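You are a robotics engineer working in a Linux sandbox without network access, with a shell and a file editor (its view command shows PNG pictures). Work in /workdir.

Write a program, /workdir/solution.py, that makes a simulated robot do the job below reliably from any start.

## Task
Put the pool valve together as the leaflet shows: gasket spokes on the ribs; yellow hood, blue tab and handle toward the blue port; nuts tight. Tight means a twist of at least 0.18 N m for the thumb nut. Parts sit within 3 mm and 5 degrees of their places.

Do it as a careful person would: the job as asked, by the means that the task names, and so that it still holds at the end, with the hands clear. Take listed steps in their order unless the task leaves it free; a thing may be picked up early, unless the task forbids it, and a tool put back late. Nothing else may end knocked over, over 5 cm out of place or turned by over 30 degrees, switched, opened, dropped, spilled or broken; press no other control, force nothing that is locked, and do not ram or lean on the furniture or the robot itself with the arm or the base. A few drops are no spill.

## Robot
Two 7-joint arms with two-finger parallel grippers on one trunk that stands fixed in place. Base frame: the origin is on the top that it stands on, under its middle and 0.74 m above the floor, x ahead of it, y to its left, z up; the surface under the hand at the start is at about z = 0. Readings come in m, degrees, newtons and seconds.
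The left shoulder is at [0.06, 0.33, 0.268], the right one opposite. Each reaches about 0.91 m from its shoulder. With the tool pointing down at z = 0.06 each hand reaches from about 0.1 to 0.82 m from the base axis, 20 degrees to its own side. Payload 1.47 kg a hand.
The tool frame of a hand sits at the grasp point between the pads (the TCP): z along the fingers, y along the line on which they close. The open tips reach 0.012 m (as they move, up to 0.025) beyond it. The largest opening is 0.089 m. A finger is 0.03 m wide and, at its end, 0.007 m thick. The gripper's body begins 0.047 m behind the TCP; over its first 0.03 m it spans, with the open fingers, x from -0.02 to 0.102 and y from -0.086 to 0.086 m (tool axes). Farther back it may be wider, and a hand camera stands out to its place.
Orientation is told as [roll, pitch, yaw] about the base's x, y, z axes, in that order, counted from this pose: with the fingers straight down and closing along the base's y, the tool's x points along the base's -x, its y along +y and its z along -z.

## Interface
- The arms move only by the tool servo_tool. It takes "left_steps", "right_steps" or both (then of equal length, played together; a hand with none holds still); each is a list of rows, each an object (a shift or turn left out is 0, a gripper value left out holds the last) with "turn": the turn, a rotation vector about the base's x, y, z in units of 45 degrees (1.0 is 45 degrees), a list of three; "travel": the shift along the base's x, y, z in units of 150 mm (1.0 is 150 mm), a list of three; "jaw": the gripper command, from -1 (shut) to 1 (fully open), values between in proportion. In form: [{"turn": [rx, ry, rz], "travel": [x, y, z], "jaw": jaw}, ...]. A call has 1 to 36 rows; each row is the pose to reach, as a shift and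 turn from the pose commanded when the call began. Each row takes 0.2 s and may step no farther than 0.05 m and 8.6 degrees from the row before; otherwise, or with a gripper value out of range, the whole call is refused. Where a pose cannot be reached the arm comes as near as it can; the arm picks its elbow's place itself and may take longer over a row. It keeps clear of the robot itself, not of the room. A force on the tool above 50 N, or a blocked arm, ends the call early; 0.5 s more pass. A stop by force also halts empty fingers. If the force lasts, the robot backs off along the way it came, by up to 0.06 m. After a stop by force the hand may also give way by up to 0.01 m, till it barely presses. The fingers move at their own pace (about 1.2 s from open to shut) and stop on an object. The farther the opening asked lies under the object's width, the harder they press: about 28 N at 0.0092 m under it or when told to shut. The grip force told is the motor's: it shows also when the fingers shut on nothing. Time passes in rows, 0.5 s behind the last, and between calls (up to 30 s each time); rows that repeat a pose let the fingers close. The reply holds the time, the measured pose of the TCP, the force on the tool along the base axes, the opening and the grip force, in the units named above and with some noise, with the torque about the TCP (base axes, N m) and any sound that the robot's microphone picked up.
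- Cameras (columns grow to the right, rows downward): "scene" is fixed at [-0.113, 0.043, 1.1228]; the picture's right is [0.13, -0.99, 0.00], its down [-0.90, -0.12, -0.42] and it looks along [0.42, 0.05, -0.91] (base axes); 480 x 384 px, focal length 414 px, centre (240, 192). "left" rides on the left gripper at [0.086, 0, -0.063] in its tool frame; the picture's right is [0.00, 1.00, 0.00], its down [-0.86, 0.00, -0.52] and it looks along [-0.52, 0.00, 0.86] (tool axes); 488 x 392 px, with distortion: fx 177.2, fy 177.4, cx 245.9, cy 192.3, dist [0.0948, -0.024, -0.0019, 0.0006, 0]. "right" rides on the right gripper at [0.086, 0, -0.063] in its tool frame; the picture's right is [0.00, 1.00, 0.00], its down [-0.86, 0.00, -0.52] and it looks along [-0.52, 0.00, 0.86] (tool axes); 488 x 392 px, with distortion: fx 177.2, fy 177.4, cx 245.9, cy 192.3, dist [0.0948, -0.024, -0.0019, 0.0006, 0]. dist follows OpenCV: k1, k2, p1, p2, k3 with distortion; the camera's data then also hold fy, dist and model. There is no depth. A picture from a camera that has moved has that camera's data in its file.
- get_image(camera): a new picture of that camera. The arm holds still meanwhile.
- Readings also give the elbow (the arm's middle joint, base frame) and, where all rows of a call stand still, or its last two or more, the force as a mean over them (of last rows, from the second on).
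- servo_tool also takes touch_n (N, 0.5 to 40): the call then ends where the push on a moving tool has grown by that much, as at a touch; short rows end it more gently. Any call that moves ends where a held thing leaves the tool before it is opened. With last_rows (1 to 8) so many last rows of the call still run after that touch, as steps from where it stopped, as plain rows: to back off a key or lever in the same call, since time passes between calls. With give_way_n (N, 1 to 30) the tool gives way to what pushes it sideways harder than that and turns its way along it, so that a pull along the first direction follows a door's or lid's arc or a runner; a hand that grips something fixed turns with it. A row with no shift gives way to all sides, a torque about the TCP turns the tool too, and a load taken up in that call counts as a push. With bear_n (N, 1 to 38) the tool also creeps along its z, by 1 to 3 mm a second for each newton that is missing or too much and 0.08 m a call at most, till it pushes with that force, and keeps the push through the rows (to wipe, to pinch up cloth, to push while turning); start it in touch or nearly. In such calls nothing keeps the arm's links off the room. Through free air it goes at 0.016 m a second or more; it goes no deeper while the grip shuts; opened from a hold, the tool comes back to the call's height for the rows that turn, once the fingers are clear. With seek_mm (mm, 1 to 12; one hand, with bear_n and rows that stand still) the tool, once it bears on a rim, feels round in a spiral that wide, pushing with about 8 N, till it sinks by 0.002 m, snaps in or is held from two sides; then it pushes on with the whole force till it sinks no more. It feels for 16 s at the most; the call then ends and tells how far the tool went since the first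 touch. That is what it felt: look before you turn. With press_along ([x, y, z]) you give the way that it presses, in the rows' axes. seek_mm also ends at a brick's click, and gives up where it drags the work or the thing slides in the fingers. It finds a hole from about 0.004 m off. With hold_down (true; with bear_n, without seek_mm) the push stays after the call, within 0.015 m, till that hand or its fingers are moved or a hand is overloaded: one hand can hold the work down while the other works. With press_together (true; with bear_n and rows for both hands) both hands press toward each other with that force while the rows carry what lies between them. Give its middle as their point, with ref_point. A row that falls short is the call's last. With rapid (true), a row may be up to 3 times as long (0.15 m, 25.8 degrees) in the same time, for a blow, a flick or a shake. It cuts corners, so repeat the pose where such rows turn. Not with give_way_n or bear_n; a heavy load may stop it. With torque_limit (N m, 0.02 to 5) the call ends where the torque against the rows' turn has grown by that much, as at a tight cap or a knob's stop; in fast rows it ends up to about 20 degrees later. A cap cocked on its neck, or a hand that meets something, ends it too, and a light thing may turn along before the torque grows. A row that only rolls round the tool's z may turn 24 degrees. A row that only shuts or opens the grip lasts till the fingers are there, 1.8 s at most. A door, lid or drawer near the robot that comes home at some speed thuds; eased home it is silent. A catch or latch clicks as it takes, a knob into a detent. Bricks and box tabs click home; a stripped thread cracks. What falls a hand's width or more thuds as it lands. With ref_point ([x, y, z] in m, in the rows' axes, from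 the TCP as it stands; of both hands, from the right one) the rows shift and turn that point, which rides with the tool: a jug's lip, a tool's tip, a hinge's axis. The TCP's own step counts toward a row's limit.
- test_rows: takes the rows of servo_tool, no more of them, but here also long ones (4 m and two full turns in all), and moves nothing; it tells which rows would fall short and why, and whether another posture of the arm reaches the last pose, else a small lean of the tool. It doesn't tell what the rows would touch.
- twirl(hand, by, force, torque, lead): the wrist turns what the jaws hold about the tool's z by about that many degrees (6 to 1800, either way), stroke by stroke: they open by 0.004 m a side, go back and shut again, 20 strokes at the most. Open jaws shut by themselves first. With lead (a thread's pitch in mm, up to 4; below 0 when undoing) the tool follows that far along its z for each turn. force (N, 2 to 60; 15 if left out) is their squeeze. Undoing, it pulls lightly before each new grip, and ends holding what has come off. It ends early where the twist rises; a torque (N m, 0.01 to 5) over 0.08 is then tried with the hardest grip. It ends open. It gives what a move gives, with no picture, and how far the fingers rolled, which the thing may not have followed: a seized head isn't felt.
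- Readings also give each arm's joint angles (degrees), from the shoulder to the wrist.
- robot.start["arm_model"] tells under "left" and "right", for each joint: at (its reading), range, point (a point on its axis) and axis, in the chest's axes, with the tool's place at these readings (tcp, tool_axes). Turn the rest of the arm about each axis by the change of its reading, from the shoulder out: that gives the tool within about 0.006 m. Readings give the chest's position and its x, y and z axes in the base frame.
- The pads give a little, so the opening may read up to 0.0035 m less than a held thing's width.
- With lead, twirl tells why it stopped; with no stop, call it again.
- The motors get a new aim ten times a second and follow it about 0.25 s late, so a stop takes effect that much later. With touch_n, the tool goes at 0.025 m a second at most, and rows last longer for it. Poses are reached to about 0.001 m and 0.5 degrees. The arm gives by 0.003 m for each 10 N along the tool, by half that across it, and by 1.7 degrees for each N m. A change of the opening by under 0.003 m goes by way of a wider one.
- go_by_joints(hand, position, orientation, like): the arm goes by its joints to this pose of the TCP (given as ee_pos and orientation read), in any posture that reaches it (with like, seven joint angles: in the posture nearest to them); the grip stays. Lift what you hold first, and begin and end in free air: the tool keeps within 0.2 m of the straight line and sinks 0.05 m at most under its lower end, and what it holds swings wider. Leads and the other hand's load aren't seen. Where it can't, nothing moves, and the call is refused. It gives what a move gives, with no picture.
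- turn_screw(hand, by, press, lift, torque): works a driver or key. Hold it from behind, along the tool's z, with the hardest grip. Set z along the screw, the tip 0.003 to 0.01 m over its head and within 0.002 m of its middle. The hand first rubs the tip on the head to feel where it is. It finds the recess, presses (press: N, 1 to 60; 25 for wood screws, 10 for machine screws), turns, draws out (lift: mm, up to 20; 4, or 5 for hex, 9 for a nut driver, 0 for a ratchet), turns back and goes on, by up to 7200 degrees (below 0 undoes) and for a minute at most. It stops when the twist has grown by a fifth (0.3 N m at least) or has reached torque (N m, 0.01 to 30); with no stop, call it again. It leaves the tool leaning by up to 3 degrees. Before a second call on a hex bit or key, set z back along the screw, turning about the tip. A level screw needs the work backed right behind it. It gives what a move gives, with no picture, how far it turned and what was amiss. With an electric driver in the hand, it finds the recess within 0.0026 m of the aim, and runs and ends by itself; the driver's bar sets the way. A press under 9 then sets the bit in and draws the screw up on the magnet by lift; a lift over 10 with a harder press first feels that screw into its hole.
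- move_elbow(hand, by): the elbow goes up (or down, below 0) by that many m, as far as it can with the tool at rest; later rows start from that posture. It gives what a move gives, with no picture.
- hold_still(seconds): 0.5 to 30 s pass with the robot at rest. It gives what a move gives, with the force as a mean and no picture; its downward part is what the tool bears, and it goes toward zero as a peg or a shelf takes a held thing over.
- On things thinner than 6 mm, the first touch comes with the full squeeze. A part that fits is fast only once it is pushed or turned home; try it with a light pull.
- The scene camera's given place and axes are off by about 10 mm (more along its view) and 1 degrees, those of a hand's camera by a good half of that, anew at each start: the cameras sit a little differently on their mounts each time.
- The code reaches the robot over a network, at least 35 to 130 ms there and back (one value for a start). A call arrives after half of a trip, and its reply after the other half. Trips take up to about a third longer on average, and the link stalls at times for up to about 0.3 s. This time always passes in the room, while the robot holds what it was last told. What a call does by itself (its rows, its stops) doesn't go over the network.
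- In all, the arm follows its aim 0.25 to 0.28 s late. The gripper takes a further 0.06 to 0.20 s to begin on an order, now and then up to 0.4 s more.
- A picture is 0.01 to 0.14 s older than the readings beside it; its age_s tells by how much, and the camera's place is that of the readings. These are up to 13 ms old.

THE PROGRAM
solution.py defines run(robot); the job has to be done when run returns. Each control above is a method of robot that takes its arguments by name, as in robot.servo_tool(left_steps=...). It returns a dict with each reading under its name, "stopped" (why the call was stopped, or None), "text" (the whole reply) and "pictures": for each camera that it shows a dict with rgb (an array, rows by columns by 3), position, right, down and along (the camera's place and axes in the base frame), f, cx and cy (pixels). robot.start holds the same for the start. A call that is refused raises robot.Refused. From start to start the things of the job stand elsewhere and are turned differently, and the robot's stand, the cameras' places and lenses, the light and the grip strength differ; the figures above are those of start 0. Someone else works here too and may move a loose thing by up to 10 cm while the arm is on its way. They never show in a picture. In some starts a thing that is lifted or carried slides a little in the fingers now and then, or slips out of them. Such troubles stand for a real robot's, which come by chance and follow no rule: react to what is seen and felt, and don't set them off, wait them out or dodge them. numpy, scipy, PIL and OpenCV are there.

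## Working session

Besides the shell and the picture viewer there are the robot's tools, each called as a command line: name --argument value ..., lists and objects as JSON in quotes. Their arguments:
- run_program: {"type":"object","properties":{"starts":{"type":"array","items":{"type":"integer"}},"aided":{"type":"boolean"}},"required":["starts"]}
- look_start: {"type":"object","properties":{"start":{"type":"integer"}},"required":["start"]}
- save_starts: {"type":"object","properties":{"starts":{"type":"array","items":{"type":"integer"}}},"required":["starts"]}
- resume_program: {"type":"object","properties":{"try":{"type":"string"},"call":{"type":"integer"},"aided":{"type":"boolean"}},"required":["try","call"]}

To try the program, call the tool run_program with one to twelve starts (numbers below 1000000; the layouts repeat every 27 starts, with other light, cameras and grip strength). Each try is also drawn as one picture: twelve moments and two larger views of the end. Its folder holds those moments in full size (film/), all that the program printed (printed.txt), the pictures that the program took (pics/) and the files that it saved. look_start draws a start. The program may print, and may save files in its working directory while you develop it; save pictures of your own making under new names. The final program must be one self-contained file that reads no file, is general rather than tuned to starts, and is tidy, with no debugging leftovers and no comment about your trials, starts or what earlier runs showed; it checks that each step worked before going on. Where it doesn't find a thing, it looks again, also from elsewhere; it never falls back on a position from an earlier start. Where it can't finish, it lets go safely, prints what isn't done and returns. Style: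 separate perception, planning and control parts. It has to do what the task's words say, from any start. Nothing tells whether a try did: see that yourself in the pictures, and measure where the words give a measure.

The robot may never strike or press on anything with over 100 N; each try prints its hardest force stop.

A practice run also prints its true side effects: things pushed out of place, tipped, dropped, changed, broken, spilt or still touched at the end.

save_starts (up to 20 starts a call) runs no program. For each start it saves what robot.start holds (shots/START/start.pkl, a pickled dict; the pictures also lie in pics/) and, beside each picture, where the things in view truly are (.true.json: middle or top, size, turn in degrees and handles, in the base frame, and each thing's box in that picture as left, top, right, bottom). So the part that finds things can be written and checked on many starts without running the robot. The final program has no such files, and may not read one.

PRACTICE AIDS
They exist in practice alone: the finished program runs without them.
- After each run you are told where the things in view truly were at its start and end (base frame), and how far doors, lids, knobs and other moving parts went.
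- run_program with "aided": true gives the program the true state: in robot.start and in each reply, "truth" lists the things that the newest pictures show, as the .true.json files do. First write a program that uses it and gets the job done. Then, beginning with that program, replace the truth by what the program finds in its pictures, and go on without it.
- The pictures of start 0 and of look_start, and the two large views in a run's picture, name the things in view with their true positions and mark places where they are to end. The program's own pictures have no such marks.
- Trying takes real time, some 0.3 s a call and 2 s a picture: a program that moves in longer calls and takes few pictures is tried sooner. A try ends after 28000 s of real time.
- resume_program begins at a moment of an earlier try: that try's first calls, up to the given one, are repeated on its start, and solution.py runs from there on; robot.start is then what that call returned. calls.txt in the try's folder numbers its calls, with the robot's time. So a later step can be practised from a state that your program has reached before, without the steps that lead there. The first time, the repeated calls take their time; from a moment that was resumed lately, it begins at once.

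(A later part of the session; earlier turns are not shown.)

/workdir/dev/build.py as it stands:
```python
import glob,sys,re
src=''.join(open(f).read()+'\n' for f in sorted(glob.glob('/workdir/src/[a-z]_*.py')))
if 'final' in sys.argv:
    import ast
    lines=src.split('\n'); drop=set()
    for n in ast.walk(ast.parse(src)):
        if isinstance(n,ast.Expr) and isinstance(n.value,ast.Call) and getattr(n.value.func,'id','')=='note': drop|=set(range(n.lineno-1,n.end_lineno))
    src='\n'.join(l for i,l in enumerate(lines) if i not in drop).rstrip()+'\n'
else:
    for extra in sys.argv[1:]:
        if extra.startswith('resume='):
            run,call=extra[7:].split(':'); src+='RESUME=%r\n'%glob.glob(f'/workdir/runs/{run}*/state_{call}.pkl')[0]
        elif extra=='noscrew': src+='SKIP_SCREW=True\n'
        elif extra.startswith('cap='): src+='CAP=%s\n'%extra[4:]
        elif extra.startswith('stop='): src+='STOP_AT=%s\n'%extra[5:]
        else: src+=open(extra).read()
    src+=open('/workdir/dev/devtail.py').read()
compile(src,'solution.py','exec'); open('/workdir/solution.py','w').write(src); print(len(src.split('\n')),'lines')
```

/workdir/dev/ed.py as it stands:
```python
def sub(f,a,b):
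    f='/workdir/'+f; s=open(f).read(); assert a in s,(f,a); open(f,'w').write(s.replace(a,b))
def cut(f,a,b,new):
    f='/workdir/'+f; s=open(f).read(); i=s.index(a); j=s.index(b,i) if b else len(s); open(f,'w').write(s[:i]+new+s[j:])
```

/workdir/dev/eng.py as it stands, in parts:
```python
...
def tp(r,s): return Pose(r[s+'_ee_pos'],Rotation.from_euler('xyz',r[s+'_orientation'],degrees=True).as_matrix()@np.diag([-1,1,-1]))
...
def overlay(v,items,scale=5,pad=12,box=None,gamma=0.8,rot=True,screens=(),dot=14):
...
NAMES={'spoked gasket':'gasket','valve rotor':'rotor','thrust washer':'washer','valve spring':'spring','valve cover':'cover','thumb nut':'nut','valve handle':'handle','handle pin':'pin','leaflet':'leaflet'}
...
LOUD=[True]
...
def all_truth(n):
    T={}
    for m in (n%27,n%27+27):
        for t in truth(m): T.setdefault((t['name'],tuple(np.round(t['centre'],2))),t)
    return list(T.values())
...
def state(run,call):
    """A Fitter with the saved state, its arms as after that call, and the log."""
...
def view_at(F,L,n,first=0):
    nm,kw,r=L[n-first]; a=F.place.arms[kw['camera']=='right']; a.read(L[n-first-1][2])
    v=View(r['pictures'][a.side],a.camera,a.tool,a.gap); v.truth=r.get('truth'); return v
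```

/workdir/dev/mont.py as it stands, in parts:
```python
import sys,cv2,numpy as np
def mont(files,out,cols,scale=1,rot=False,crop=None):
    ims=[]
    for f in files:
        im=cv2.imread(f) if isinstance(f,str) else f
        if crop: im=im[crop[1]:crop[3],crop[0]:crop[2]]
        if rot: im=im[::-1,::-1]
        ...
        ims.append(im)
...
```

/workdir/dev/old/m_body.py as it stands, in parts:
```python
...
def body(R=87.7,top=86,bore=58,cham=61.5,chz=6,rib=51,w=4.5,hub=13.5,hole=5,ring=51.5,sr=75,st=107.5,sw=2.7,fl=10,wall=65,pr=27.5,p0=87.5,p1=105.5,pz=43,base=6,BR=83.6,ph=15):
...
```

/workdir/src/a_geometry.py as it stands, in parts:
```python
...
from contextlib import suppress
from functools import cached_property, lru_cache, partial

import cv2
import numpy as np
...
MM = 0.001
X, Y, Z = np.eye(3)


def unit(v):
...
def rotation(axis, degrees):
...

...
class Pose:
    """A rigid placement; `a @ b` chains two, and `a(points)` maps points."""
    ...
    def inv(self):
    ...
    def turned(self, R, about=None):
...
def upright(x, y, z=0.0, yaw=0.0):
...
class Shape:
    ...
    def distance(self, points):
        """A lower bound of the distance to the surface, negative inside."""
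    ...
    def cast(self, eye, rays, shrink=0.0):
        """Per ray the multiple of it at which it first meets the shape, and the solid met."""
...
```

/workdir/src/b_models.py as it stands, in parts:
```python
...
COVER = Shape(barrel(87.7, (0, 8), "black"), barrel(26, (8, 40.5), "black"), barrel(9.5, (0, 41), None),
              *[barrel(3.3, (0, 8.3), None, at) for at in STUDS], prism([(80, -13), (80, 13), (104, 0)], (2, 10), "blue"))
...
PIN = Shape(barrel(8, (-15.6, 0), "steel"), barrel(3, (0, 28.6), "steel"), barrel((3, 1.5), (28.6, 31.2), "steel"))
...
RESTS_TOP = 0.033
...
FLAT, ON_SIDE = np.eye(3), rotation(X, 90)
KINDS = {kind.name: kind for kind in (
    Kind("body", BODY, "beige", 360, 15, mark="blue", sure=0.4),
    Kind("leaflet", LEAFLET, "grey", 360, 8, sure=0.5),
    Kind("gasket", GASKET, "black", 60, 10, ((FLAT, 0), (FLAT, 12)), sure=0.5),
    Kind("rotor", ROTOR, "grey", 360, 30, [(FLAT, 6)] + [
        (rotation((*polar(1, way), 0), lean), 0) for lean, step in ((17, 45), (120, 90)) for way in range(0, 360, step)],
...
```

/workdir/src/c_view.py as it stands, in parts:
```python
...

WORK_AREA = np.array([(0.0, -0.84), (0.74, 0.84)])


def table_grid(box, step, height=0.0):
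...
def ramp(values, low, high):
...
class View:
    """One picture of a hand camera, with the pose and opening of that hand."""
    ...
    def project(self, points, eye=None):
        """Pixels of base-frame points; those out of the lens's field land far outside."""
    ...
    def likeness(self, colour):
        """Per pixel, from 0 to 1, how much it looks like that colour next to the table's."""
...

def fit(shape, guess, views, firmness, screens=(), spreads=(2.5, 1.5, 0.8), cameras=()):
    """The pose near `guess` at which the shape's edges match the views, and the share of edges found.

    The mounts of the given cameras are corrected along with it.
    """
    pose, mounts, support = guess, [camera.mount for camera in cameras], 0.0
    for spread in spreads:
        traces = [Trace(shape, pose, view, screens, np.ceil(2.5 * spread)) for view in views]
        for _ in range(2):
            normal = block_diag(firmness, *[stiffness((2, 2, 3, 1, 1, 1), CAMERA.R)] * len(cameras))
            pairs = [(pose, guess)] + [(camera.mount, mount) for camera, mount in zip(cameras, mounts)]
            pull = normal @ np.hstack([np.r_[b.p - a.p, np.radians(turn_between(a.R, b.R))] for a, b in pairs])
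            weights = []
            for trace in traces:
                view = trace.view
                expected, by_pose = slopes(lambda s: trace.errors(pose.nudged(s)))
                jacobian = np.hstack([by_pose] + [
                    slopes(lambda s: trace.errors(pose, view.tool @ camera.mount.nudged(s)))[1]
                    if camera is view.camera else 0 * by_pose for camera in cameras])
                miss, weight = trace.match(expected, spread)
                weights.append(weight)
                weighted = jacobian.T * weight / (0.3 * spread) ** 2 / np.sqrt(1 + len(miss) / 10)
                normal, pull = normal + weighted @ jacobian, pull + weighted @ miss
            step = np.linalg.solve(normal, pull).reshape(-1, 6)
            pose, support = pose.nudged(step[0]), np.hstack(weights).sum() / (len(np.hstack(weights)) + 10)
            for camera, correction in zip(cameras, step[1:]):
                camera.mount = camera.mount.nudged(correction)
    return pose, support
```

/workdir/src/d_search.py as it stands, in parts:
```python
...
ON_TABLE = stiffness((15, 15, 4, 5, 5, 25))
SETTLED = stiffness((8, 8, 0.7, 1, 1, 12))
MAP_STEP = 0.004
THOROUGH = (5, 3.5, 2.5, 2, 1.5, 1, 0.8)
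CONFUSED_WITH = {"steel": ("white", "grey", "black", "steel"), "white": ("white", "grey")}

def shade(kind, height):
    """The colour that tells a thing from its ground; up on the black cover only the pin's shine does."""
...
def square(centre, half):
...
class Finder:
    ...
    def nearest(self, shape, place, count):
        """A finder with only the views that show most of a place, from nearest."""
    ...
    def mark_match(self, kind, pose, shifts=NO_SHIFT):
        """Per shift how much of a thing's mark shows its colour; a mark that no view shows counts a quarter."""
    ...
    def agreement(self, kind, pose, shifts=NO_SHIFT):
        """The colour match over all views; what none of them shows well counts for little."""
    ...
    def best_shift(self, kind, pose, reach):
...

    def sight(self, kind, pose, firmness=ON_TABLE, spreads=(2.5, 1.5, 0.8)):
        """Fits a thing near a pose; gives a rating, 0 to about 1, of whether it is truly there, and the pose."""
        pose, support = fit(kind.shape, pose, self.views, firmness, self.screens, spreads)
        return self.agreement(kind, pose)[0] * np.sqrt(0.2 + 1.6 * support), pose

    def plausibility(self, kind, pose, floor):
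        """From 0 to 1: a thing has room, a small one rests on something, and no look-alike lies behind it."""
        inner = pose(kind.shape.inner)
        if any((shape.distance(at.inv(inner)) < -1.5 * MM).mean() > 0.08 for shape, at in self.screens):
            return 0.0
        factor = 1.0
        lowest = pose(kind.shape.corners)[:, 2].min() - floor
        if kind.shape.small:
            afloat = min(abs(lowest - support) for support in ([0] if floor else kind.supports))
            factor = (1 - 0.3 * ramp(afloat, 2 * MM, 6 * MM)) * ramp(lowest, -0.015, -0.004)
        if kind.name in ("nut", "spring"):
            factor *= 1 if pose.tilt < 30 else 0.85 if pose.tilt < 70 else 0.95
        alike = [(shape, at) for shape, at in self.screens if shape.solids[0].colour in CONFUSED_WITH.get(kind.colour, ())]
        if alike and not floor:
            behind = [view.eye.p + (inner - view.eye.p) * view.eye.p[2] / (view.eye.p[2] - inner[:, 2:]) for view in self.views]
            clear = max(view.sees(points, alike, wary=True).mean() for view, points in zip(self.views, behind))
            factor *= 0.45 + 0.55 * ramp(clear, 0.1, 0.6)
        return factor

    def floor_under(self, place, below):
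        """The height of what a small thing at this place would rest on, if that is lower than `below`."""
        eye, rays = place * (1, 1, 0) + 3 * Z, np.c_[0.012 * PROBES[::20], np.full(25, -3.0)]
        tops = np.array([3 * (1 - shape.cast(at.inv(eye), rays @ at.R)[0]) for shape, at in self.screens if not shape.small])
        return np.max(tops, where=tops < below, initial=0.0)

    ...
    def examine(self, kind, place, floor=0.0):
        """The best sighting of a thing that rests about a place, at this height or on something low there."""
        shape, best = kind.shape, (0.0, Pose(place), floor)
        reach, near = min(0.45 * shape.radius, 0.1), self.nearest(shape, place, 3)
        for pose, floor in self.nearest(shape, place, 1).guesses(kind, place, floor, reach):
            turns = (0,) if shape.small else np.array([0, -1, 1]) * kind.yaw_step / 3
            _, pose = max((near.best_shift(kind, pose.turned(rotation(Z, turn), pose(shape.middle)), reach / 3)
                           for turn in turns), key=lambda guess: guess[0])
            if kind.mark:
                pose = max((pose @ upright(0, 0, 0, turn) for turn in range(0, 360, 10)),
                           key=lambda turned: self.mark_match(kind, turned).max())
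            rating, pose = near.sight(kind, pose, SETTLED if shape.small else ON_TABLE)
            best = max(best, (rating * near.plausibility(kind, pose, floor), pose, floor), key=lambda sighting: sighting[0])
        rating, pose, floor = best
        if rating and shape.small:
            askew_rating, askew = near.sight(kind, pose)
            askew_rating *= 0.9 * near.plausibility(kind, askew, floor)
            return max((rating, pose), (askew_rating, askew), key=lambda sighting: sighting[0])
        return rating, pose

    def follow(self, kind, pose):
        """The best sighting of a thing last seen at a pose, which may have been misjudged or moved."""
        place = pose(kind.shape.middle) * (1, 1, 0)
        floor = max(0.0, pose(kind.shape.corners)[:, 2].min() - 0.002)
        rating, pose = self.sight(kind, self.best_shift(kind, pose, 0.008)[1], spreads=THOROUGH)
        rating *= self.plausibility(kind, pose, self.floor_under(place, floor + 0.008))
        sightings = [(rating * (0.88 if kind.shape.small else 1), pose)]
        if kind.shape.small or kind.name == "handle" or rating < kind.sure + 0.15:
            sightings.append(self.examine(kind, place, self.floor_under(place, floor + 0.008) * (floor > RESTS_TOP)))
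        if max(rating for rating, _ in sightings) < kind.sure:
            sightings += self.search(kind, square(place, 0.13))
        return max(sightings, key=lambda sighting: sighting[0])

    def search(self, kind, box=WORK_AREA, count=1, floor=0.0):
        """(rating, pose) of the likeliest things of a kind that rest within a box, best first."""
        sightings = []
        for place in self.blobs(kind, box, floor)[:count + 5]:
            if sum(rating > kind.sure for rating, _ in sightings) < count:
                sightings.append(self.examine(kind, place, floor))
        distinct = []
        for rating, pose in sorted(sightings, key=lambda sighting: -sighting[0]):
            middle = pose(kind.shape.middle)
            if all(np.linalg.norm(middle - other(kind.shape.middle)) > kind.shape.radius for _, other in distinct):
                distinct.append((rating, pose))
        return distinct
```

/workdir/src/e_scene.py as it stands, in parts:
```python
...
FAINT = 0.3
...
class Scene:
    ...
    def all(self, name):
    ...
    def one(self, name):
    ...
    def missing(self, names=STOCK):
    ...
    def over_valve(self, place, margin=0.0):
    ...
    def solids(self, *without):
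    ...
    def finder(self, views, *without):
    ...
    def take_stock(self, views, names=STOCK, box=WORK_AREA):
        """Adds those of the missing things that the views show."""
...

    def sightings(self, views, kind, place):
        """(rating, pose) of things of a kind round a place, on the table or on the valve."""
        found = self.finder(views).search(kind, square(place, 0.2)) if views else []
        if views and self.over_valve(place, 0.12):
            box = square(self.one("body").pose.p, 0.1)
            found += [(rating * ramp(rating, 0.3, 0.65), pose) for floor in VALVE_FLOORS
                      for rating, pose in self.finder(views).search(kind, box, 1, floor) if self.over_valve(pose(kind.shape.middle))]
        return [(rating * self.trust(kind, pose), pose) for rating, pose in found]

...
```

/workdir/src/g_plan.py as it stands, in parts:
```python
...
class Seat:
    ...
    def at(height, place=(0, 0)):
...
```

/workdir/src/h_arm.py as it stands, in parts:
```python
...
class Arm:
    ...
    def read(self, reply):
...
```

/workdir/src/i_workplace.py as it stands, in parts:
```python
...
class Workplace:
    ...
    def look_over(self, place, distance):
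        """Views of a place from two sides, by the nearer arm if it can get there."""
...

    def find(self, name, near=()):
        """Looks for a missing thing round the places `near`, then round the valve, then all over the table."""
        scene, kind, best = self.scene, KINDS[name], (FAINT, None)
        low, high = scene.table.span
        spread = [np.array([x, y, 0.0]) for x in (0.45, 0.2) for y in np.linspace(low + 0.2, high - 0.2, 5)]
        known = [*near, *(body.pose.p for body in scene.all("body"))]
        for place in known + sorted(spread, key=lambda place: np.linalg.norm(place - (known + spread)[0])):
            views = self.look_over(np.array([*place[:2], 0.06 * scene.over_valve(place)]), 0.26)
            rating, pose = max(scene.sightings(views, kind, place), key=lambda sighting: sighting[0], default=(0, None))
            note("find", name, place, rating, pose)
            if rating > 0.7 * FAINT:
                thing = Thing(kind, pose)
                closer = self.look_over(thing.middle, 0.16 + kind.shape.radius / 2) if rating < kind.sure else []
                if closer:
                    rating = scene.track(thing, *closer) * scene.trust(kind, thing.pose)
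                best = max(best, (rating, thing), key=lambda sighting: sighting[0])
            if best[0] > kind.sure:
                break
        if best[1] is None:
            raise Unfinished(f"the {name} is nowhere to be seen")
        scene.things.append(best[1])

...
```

View /tmp/m.png

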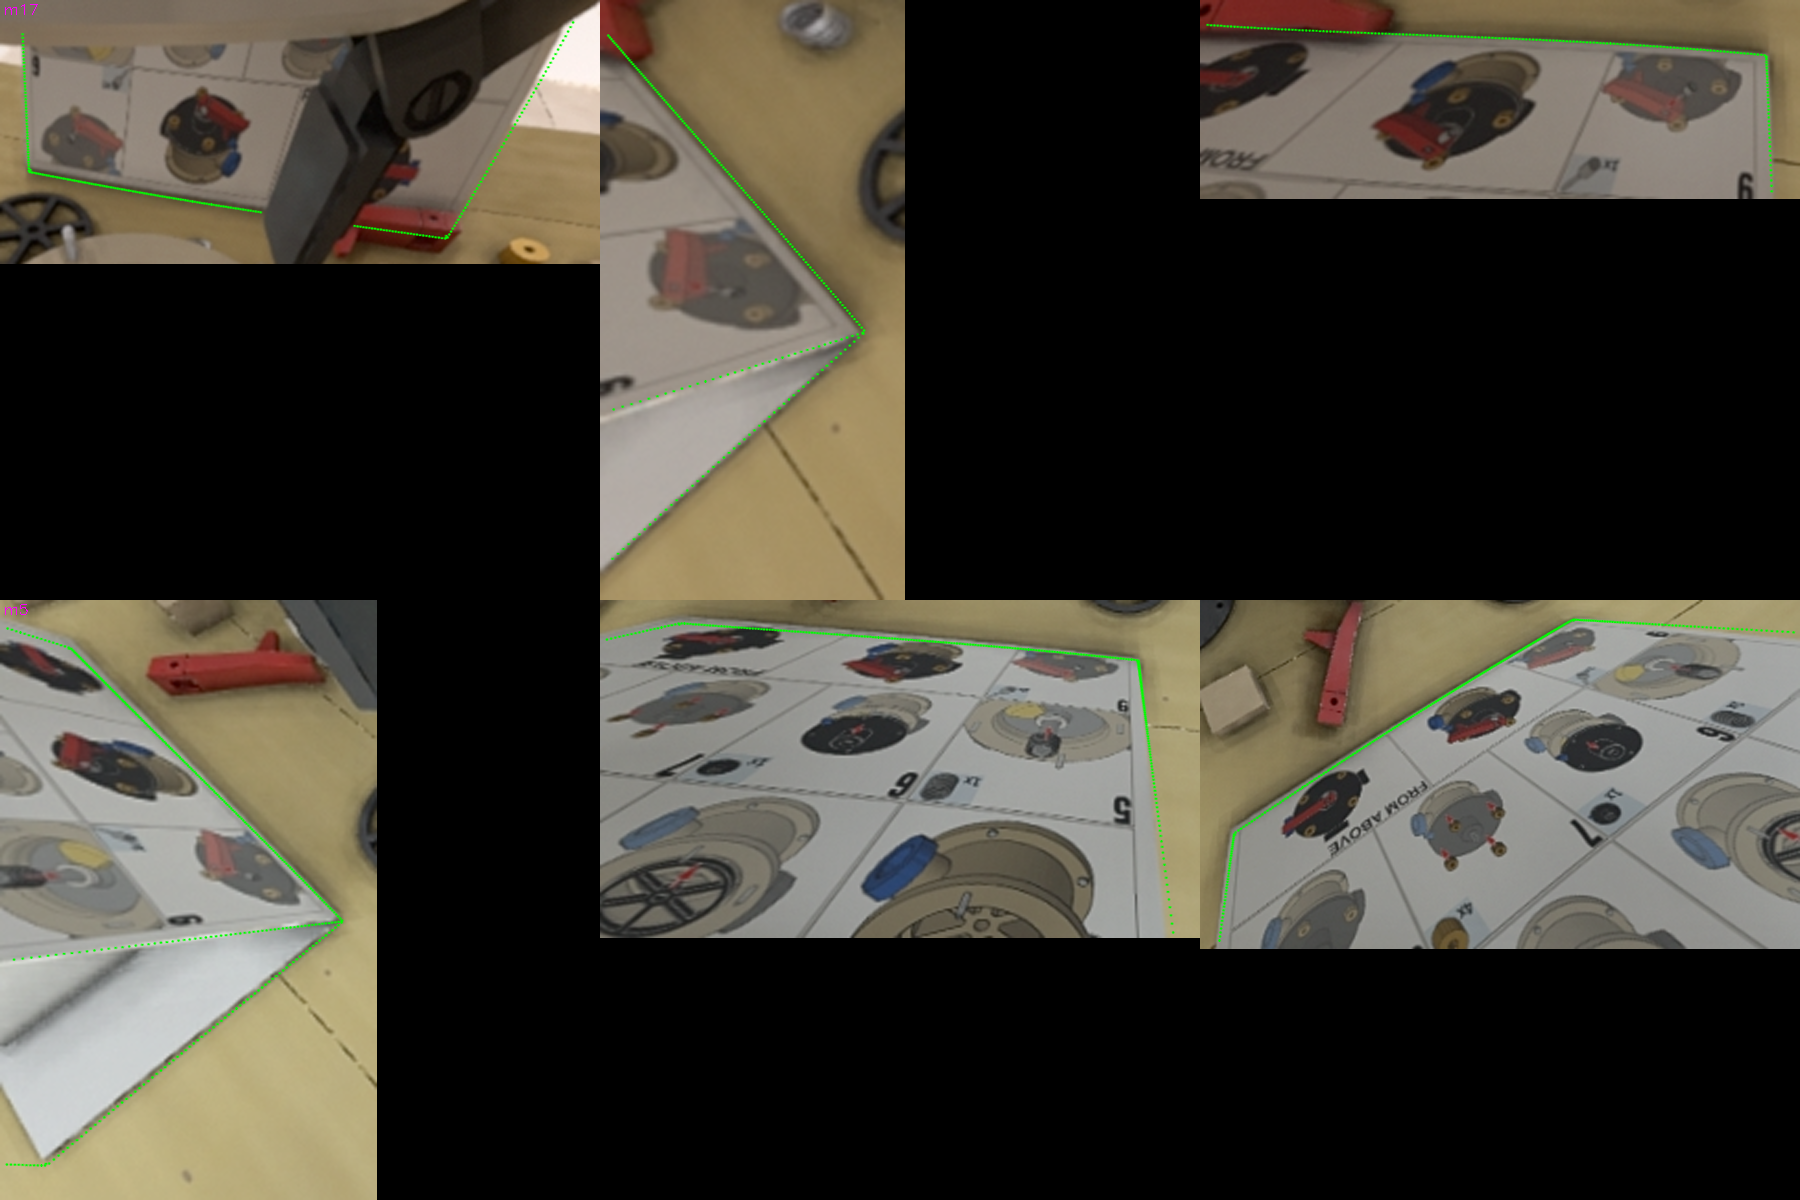

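```bash
cd /workdir/dev; cat > t37.py <<'EOF'
from eng import *
F,L=state('020_start5',48); sc=F.scene
V=[view_at(F,L,i) for i in range(1,48) if L[i][0]=='get_image']
pin=sc.one('pin'); cov=sc.one('cover')
ims=[]
def crop(v,pt,items,h=60):
    q=v.project(pt[None])[0].astype(int); box=[max(q[0]-h,0),max(q[1]-h,0),q[0]+h,q[1]+h]
    if q.min()<0 or (q>v.size).any(): return
    ims.append(overlay(v,items,380,box=box,dot=10))
    m=(v.likeness('black')*255).astype(np.uint8)[box[1]:box[3],box[0]:box[2]][::-1,::-1]
    return m
pt=cov.middle
for v in sc.finder(V,cov,pin).nearest(COVER,pt*(1,1,0),4).views:
    m=crop(v,pt,[(PIN,pin.pose),(COVER,cov.pose)],80)
    ims.append(cv2.cvtColor(cv2.resize(m,ims[-1].shape[1::-1]),cv2.COLOR_GRAY2BGR))
fake=Pose((0.2024,0.1881,0.0765),rotation(Z,-177.6)@ON_SIDE)
for i in range(163,172):
    if L[i][0]=='get_image': crop(view_at(F,L,i),fake.p,[(PIN,fake)])
mont(ims,'/tmp/m.png',4)
EOF
OPENBLAS_NUM_THREADS=1 python3 t37.py
```

```text
(no output)
```

View /tmp/m.png

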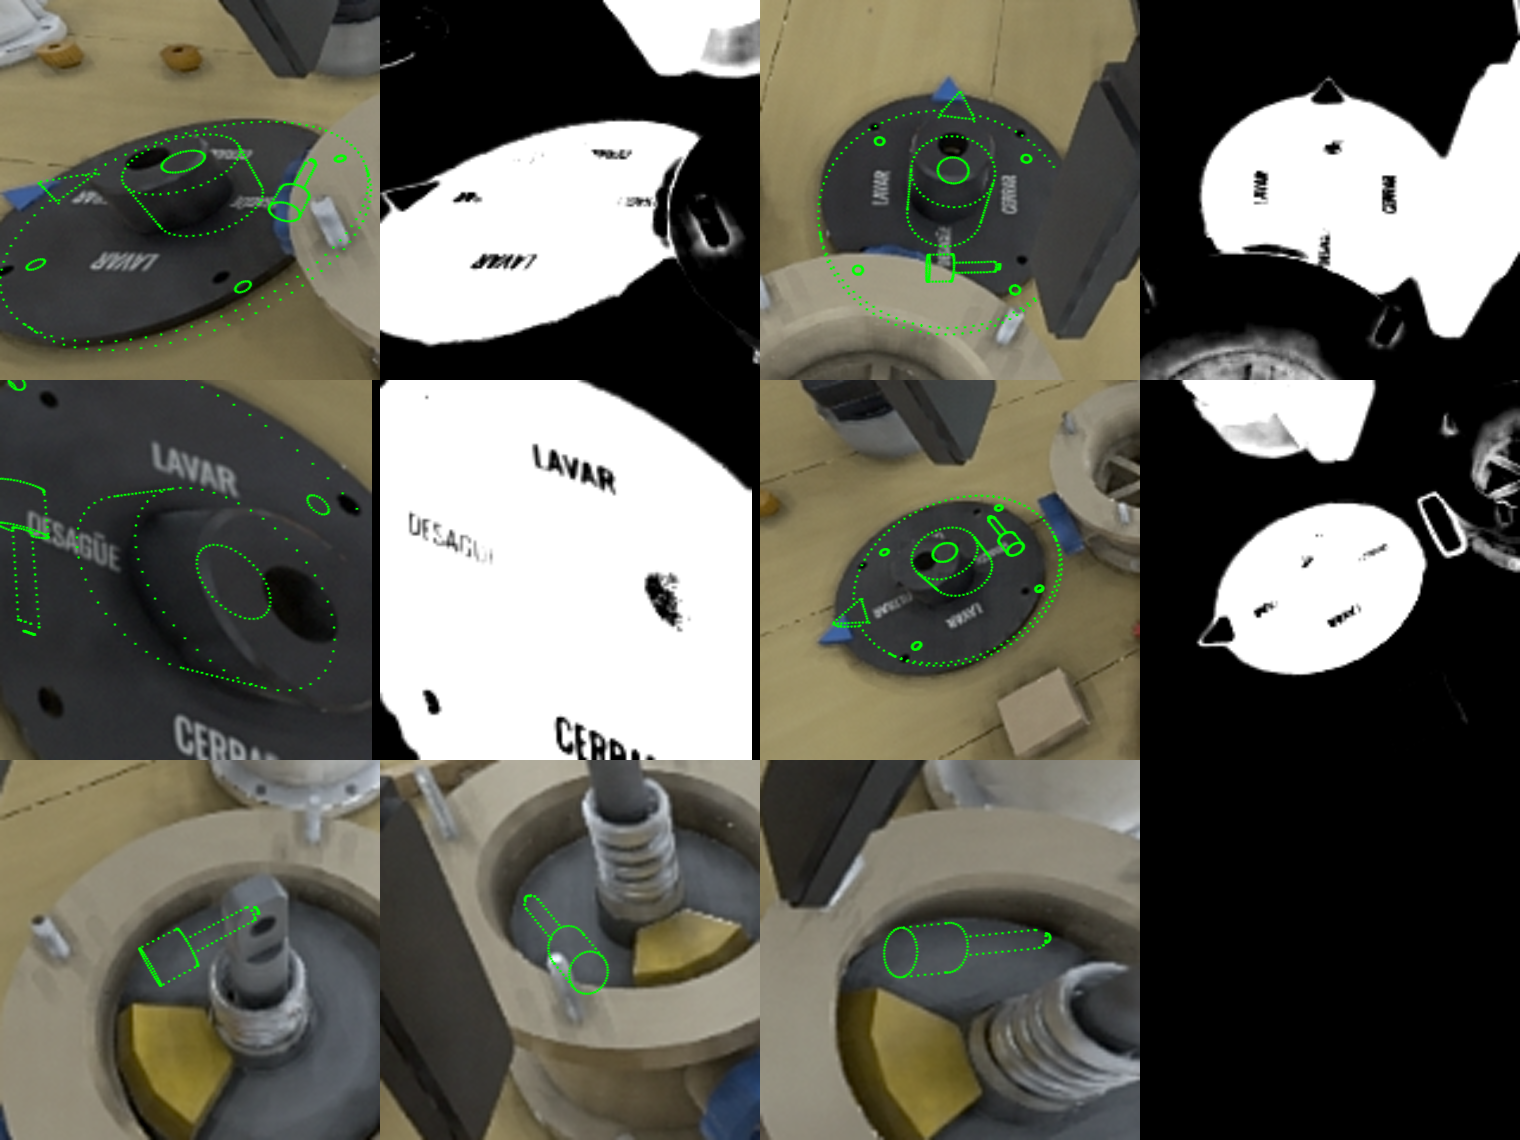

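```bash
cd /workdir; python3 - <<'EOF'
import sys; sys.path.append('dev')
from ed import *
f='src/d_search.py'
sub(f,'''CONFUSED_WITH = {"steel": ("white", "grey", "black", "steel"), "white": ("white", "grey")}''',
'''PALE = ("white", "grey", "steel", "beige")
CONFUSED_WITH = {"steel": (*PALE, "black"), "chrome": (*PALE, "black"), "shiny": PALE, "white": PALE}''')
cut(f,'    def plausibility(self','    def floor_under(','''    def standing_out(self, kind, pose):
        """The share of a thing that its best view shows against a ground that is not of like colour."""
        alike = CONFUSED_WITH.get(shade(kind, pose(kind.shape.middle)[2]), ())
        confusing = np.array([False] + [shape.solids[0].colour in alike for shape, _ in self.screens])
        shares = []
        for eye in (view.eye.p for view in self.views if alike):
            rays = pose(kind.shape.inner[::5]) - eye
            reaches = [shape.cast(at.inv(eye), rays @ at.R, -2 * MM - 0.03 * shape.radius)[0] for shape, at in self.screens]
            shares.append(1 - confusing[np.argmin([np.full(len(rays), 9.0)] + reaches, axis=0)].mean())
        return max(shares, default=1.0)

    def credit(self, kind, rating, pose, floor):
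        """A sighting with its rating lowered unless the thing has room, rests on something and stands out."""
        inner = pose(kind.shape.inner)
        if any((shape.distance(at.inv(inner)) < -1.5 * MM).mean() > 0.08 for shape, at in self.screens):
            return 0.0, pose
        factor = 0.35 + 0.65 * max(ramp(self.standing_out(kind, pose), 0.1, 0.6), ramp(rating, 0.62, 0.85))
        if kind.shape.small:
            lowest = pose(kind.shape.corners)[:, 2].min() - floor
            afloat = min(abs(lowest - support) for support in ([0] if floor else kind.supports))
            factor *= (1 - 0.3 * ramp(afloat, 2 * MM, 6 * MM)) * ramp(lowest, -0.015, -0.004)
        if kind.name in ("nut", "spring"):
            factor *= 1 if pose.tilt < 30 else 0.85 if pose.tilt < 70 else 0.95
        return rating * factor, pose

''')
cut(f,'            turns = (0,) if shape.small','    def search(','''            turns = (0,) if shape.small else np.array([0, -1, 1]) * kind.yaw_step / 3
            pose = pose if shape.small else near.best_shift(kind, pose, reach)[1]
            _, pose = max((near.best_shift(kind, pose.turned(rotation(Z, turn), pose(shape.middle)), reach / 3)
                           for turn in turns), key=first)
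            if kind.mark:
                pose = max((pose @ upright(0, 0, 0, turn) for turn in range(0, 360, 10)),
                           key=lambda turned: self.mark_match(kind, turned).max())
            sighting = near.sight(kind, pose, SETTLED if shape.small else ON_TABLE)
            best = max(best, (*near.credit(kind, *sighting, floor), floor), key=first)
        rating, pose, floor = best
        if not rating:
            return rating, pose
        again, freed = near.credit(kind, *near.sight(kind, pose, spreads=QUICK if shape.small else THOROUGH), floor)
        return max((rating, pose), (again * (0.9 if shape.small else 1), freed), key=first)

    def follow(self, kind, pose):
        """The best sighting of a thing last seen at a pose, which may have been misjudged or moved."""
        place = pose(kind.shape.middle) * (1, 1, 0)
        lowest = pose(kind.shape.corners)[:, 2].min()
        floor = self.floor_under(place, max(lowest, 0.002) + 0.006)
        rating, pose = self.credit(kind, *self.sight(kind, self.best_shift(kind, pose, 0.008)[1], spreads=THOROUGH), floor)
        sightings = [(rating * (0.88 if kind.shape.small else 1), pose)]
        if kind.shape.small or kind.name == "handle" or rating < kind.sure + 0.15:
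            sightings.append(self.examine(kind, place, floor * (lowest > RESTS_TOP)))
        if max(sightings, key=first)[0] < kind.sure:
            sightings += self.search(kind, square(place, 0.13))
        return max(sightings, key=first)

''')
sub(f,'spreads=(2.5, 1.5, 0.8)):\n        """Fits a thing near','spreads=QUICK):\n        """Fits a thing near')
sub(f,'THOROUGH = (5, 3.5, 2.5, 2, 1.5, 1, 0.8)\n','')
sub('src/c_view.py','WORK_AREA = np.array([(0.0, -0.84), (0.74, 0.84)])\n','WORK_AREA = np.array([(0.0, -0.84), (0.74, 0.84)])\nQUICK, THOROUGH = (2.5, 1.5, 0.8), (5, 3.5, 2.5, 2, 1.5, 1, 0.8)\n')
sub('src/c_view.py','spreads=(2.5, 1.5, 0.8), cameras','spreads=QUICK, cameras')
sub('src/a_geometry.py','from functools import cached_property, lru_cache, partial\n','from functools import cached_property, lru_cache, partial\nfrom operator import itemgetter\n')
sub('src/a_geometry.py','X, Y, Z = np.eye(3)\n','X, Y, Z = np.eye(3)\nfirst = itemgetter(0)\n')
import re,glob
for g in glob.glob('src/*.py'):
    s=open(g).read(); t=re.sub(r'key=lambda (\w+): \1\[0\]','key=first',s); t=re.sub(r'key=lambda (\w+): -\1\[0\]','key=first, reverse=True',t)
    if t!=s: open(g,'w').write(t)
EOF
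grep -n "first" src/*.py | grep -v "key=first" | cut -c1-170
```

```text
src/a_geometry.py:19:first = itemgetter(0)
src/a_geometry.py:142:        self.firsts = np.cumsum([0] + sizes[:-1])
src/a_geometry.py:154:        for first, solid in zip(self.firsts, self.solids):
src/a_geometry.py:155:            d = heights[first:first + len(solid.planes)].max(0)
src/a_geometry.py:160:        """Per ray the multiple of it at which it first meets the shape, and the solid met."""
src/a_geometry.py:165:        enter = np.maximum.reduceat(np.where(slope < 0, cross, -1e9), self.firsts, axis=1)
src/a_geometry.py:166:        leave = np.minimum.reduceat(np.where(slope > 0, cross, 1e9), self.firsts, axis=1)
src/a_geometry.py:173:        rows, first = np.arange(len(probe)), probe.argmin(1)
src/a_geometry.py:174:        return probe[rows, first], np.where(np.isfinite(probe[rows, first]), owner[rows, first], -1)
src/d_search.py:80:        """Places where the kind's colour stands out in a patch of about its size, plainest first."""
src/d_search.py:223:        """(rating, pose) of the likeliest things of a kind that rest within a box, best first."""
src/f_reach.py:71:    def posture_gap(self, first, second):
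src/f_reach.py:73:        elbows = self.forward(np.array([first, second]))[2][:, 3]
src/f_reach.py:74:        return max(np.linalg.norm(elbows[0] - elbows[1]) / 0.1, np.abs(first - second)[4:].max() / 45)
src/g_plan.py:179:        """Places on the bare table where a thing may be set down, roomy ones near a point first."""
src/g_plan.py:189:        """The first of the poses that is easy to reach, else the easiest, else None."""
src/g_plan.py:194:def grips_agree(first, second):
src/g_plan.py:196:    if angle_between(first.tool.R[:, 2], second.tool.R[:, 2]) < 70:
src/g_plan.py:198:    for staying, moving in ((first, second), (second, first)):
src/g_plan.py:233:    """The ways for a thing to go, best first: straight to its seat, through the other hand, or by the table.
src/i_workplace.py:50:        """Swings a hand to a pose in free air; if it is to work alone, the other arm parks first."""
src/i_workplace.py:217:        """Whether a part sits on its seat; where the first look leaves doubt, a second one decides."""
src/j_job.py:54:        """Takes up the part for a seat, or first what lies on top of it."""
```

```bash
cd /workdir; sed -i 's/key=first/key=by_score/g; s/^first = itemgetter/by_score = itemgetter/' src/*.py; cat > dev/t38.py <<'EOF'
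from eng import *
LOUD[0]=False
def first_state(run):
    return min(int(f.split('_')[-1][:-4]) for f in glob.glob(f'/workdir/runs/{run}/state_*.pkl'))
if __name__=='__main__':
  for run in sys.argv[1:]:
    call=first_state(run); F,L=state(run,call); sc=F.scene; n=int(run.split('start')[1])
    V=[view_at(F,L,i) for i in range(1,call+1) if L[i][0]=='get_image']
    V+=[View(L[0][2]['pictures'][a.side],a.camera,tp(L[0][2],a.side),L[0][2][a.side+'_finger_gap']) for a in F.arms]
    T={}
    for v in V:
        t=getattr(v,'truth',None) or []
        for x in (t.get('things',[]) if isinstance(t,dict) else t): T.setdefault((x['name'],tuple(np.round(x['centre'],2))),x)
    T=list(T.values()) or all_truth(n)
    sc.things=[x for x in sc.things if x.kind.name in('leaflet','body')]; t0=time.process_time()
    R={}
    globals()['note']=lambda *a: None
    import eng; eng.note=lambda w,*a: R.setdefault(a[0],[]).append(a[1])
    sc.take_stock(V); out=[]
    for th in sc.things[2:]:
        c=[t for t in T if NAMES.get(t['name'])==th.kind.name]; r=R[th.kind.name].pop(0)
        if not c: out.append(th.kind.name[:4]+' ?'); continue
        t=min(c,key=lambda t:np.linalg.norm(t['centre']-th.middle)); out.append('%s%.2f:%.0f/%.0f'%(th.kind.name[:3],r,1e3*np.linalg.norm(t['centre']-th.middle),th.pose.tilt-t['tilt']))
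    print(run,' '.join(out),sc.missing(),'%.0fs'%(time.process_time()-t0),flush=True)
EOF
cd dev; export OPENBLAS_NUM_THREADS=1; python3 t38.py 019_start1 019_start2 019_start3 019_start6 & python3 t38.py 020_start5 020_start15 020_start17 010_start0; wait
```

```text
020_start5 cov0.86:3/0 rot0.64:1/0 gas0.60:7/1 han0.94:2/-0 nut0.70:3/0 nut0.69:2/1 nut0.66:3/1 nut0.66:2/1 spr0.66:0/2 was0.59:2/1 pin0.55:1/1 [] 10s
019_start1 cov0.86:1/0 rot0.71:4/3 gas0.80:1/0 han0.78:2/3 nut0.67:1/0 nut0.65:2/1 nut0.63:2/0 nut0.61:2/1 was0.70:2/1 spr0.67:1/1 pin0.49:1/-0 [] 12s
019_start2 cov0.92:2/0 rot0.77:3/0 gas0.81:2/0 han0.93:2/1 nut0.66:3/1 nut0.55:4/0 nut0.54:3/1 nut0.45:1/1 spr0.74:2/1 pin0.71:3/0 was0.57:1/1 [] 13s
020_start15 cov0.94:2/0 rot0.68:8/-1 gas0.68:1/0 han0.90:1/-2 nut0.74:1/1 nut0.72:2/1 nut0.69:0/1 nut0.60:1/1 spr0.77:2/1 pin0.58:1/-1 was0.41:1/1 [] 18s
019_start3 cov0.97:1/0 rot0.80:4/0 gas0.78:1/1 han0.95:3/1 nut0.73:1/1 nut0.72:1/1 nut0.71:1/1 nut0.66:1/0 was0.81:1/0 spr0.64:1/1 pin0.58:3/-1 [] 11s
020_start17 cov0.85:1/0 rot0.69:2/-1 gas0.73:2/0 han0.85:2/-2 nut0.69:1/1 nut0.68:0/0 nut0.68:1/1 nut0.61:2/1 spr0.77:1/2 was0.70:1/0 pin0.60:2/-1 [] 10s
019_start6 cov0.85:2/0 rot0.77:2/0 gas0.85:1/-0 han0.92:2/1 nut0.81:2/0 nut0.74:0/1 nut0.69:1/1 nut0.66:2/2 spr0.69:4/1 was0.68:2/0 pin0.53:331/-0 [] 11s
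010_start0 cov0.85:1/0 rot0.49:10/-5 gas0.84:2/0 han0.95:2/1 nut0.78:1/1 nut0.75:1/0 nut0.74:1/0 nut0.70:1/1 was0.87:1/1 spr0.80:1/1 pin0.59:1/-1 [] 23s
```

```bash
cd /workdir/dev; cat > t37.py <<'EOF'
from t38 import *
run=sys.argv[1]; name=sys.argv[2]
call=first_state(run); F,L=state(run,call); sc=F.scene
V=[view_at(F,L,i) for i in range(1,call+1) if L[i][0]=='get_image']
V+=[View(L[0][2]['pictures'][a.side],a.camera,tp(L[0][2],a.side),L[0][2][a.side+'_finger_gap']) for a in F.arms]
sc.things=[x for x in sc.things if x.kind.name in('leaflet','body')]; sc.take_stock(V)
th=sc.one(name); fd=sc.finder(V,*[t for t in sc.things if t.kind.name in ('pin','washer','spring')])
ims=[]
for r,p in fd.search(th.kind,WORK_AREA,4)[:4]:
    pt=p(th.kind.shape.middle); nr=fd.nearest(th.kind.shape,pt*(1,1,0),3); print(r,ps(p),nr.standing_out(th.kind,p),nr.agreement(th.kind,p))
    for v in nr.views:
        q=v.project(pt[None])[0].astype(int); h=30; box=[max(q[0]-h,0),max(q[1]-h,0),q[0]+h,q[1]+h]
        if q.min()>0 and (q<v.size).all(): ims.append(overlay(v,[(th.kind.shape,p)],300,box=box,dot=10))
mont(ims,'/tmp/m.png',6)
print(ps(th.pose))
EOF
OPENBLAS_NUM_THREADS=1 python3 t37.py 019_start6 pin
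```

```text
0.5258027011107279 (92.1 -267.7 17.3 y72.1 t89.6) 0.0 [0.94]
0.49495873252779776 (415.4 -184.5 18.5 y79.5 t87.9) 1.0 [0.58]
0.2837787387652606 (284.5 550.0 18.2 y-138.3 t91.2) 1.0 [0.34]
0.2333963532244699 (498.7 313.4 17.4 y-158.6 t89.5) 1.0 [0.3]
(92.1 -267.7 17.3 y72.1 t89.6)
```

View /tmp/m.png

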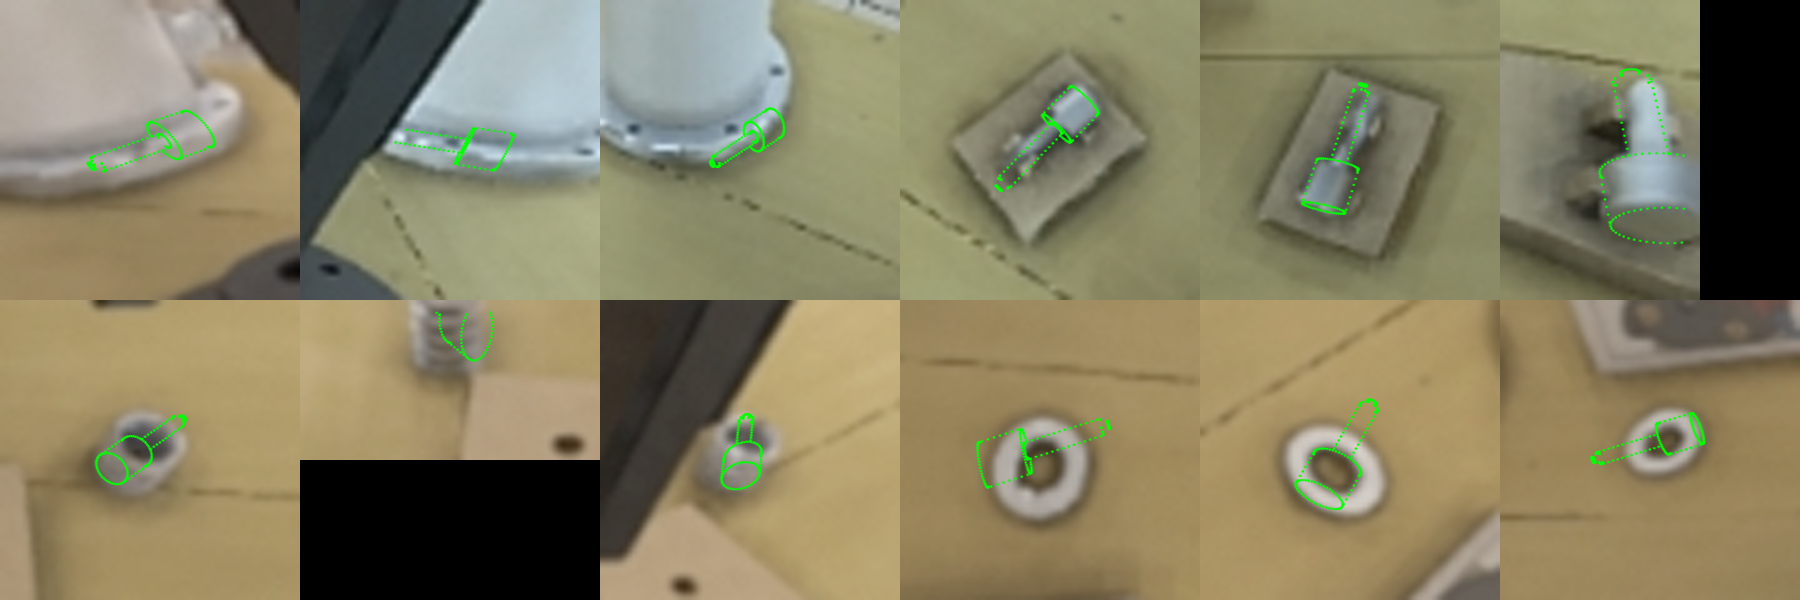

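```bash
cd /workdir; python3 - <<'EOF'
import sys; sys.path.append('dev')
from ed import *
f='src/d_search.py'
sub(f,'''        factor = 0.35 + 0.65 * max(ramp(self.standing_out(kind, pose), 0.1, 0.6), ramp(rating, 0.62, 0.85))
''','''        by_edges = ramp(rating, 0.62, 0.85) if floor > RESTS_TOP else 0.0
        factor = 0.35 + 0.65 * max(ramp(self.standing_out(kind, pose), 0.1, 0.6), by_edges)
''')
sub(f,'''has room, rests on something and stands out."""''','''has room, rests on something and stands out.

        Up on the valve, plain edges make up for a ground of like colour.
        """''')
sub('src/e_scene.py','''    def sightings(self, views, kind, place):
        """(rating, pose) of things of a kind round a place, on the table or on the valve."""
        found = self.finder(views).search(kind, square(place, 0.2)) if views else []
        if views and self.over_valve(place, 0.12):''','''    def sightings(self, views, kind, place):
        """(rating, pose) of things of a kind round a place, on the table or, if the place is up there, on the valve."""
        found = self.finder(views).search(kind, square(place, 0.2)) if views else []
        if views and self.over_valve(place, 0.04) and place[2] > RESTS_TOP:''')
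cut('src/i_workplace.py','    def find(self','            views = self.look_over(np.array([*place','''    def find(self, name, near=()):
        """Looks for a missing thing round the places `near`, then round the valve, all over the table and on the valve."""
        scene, kind, best = self.scene, KINDS[name], (FAINT, None)
        low, high = scene.table.span
        spread = [np.array([x, y, 0.0]) for x in (0.45, 0.2) for y in np.linspace(low + 0.2, high - 0.2, 5)]
        known = [*near, *(body.pose.p for body in scene.all("body"))]
        spread.sort(key=lambda place: np.linalg.norm(place - known[0]) if known else 0)
        for place in known + spread + [body.middle for body in scene.all("body")]:
''')
EOF
cd dev; export OPENBLAS_NUM_THREADS=1; python3 t38.py 019_start6 & python3 t38.py 020_start5; wait; cd ..; python3 dev/build.py cap=420
```

```text
020_start5 cov0.86:3/0 rot0.64:1/0 gas0.60:7/1 han0.94:2/-0 nut0.70:3/0 nut0.69:2/1 nut0.66:3/1 nut0.66:2/1 spr0.66:0/2 was0.59:2/1 pin0.55:1/1 [] 10s
019_start6 cov0.85:2/0 rot0.77:2/0 gas0.85:1/-0 han0.92:2/1 nut0.81:2/0 nut0.74:0/1 nut0.69:1/1 nut0.66:2/2 spr0.69:4/1 was0.68:2/0 pin0.49:4/-2 [] 11s
2159 lines
```

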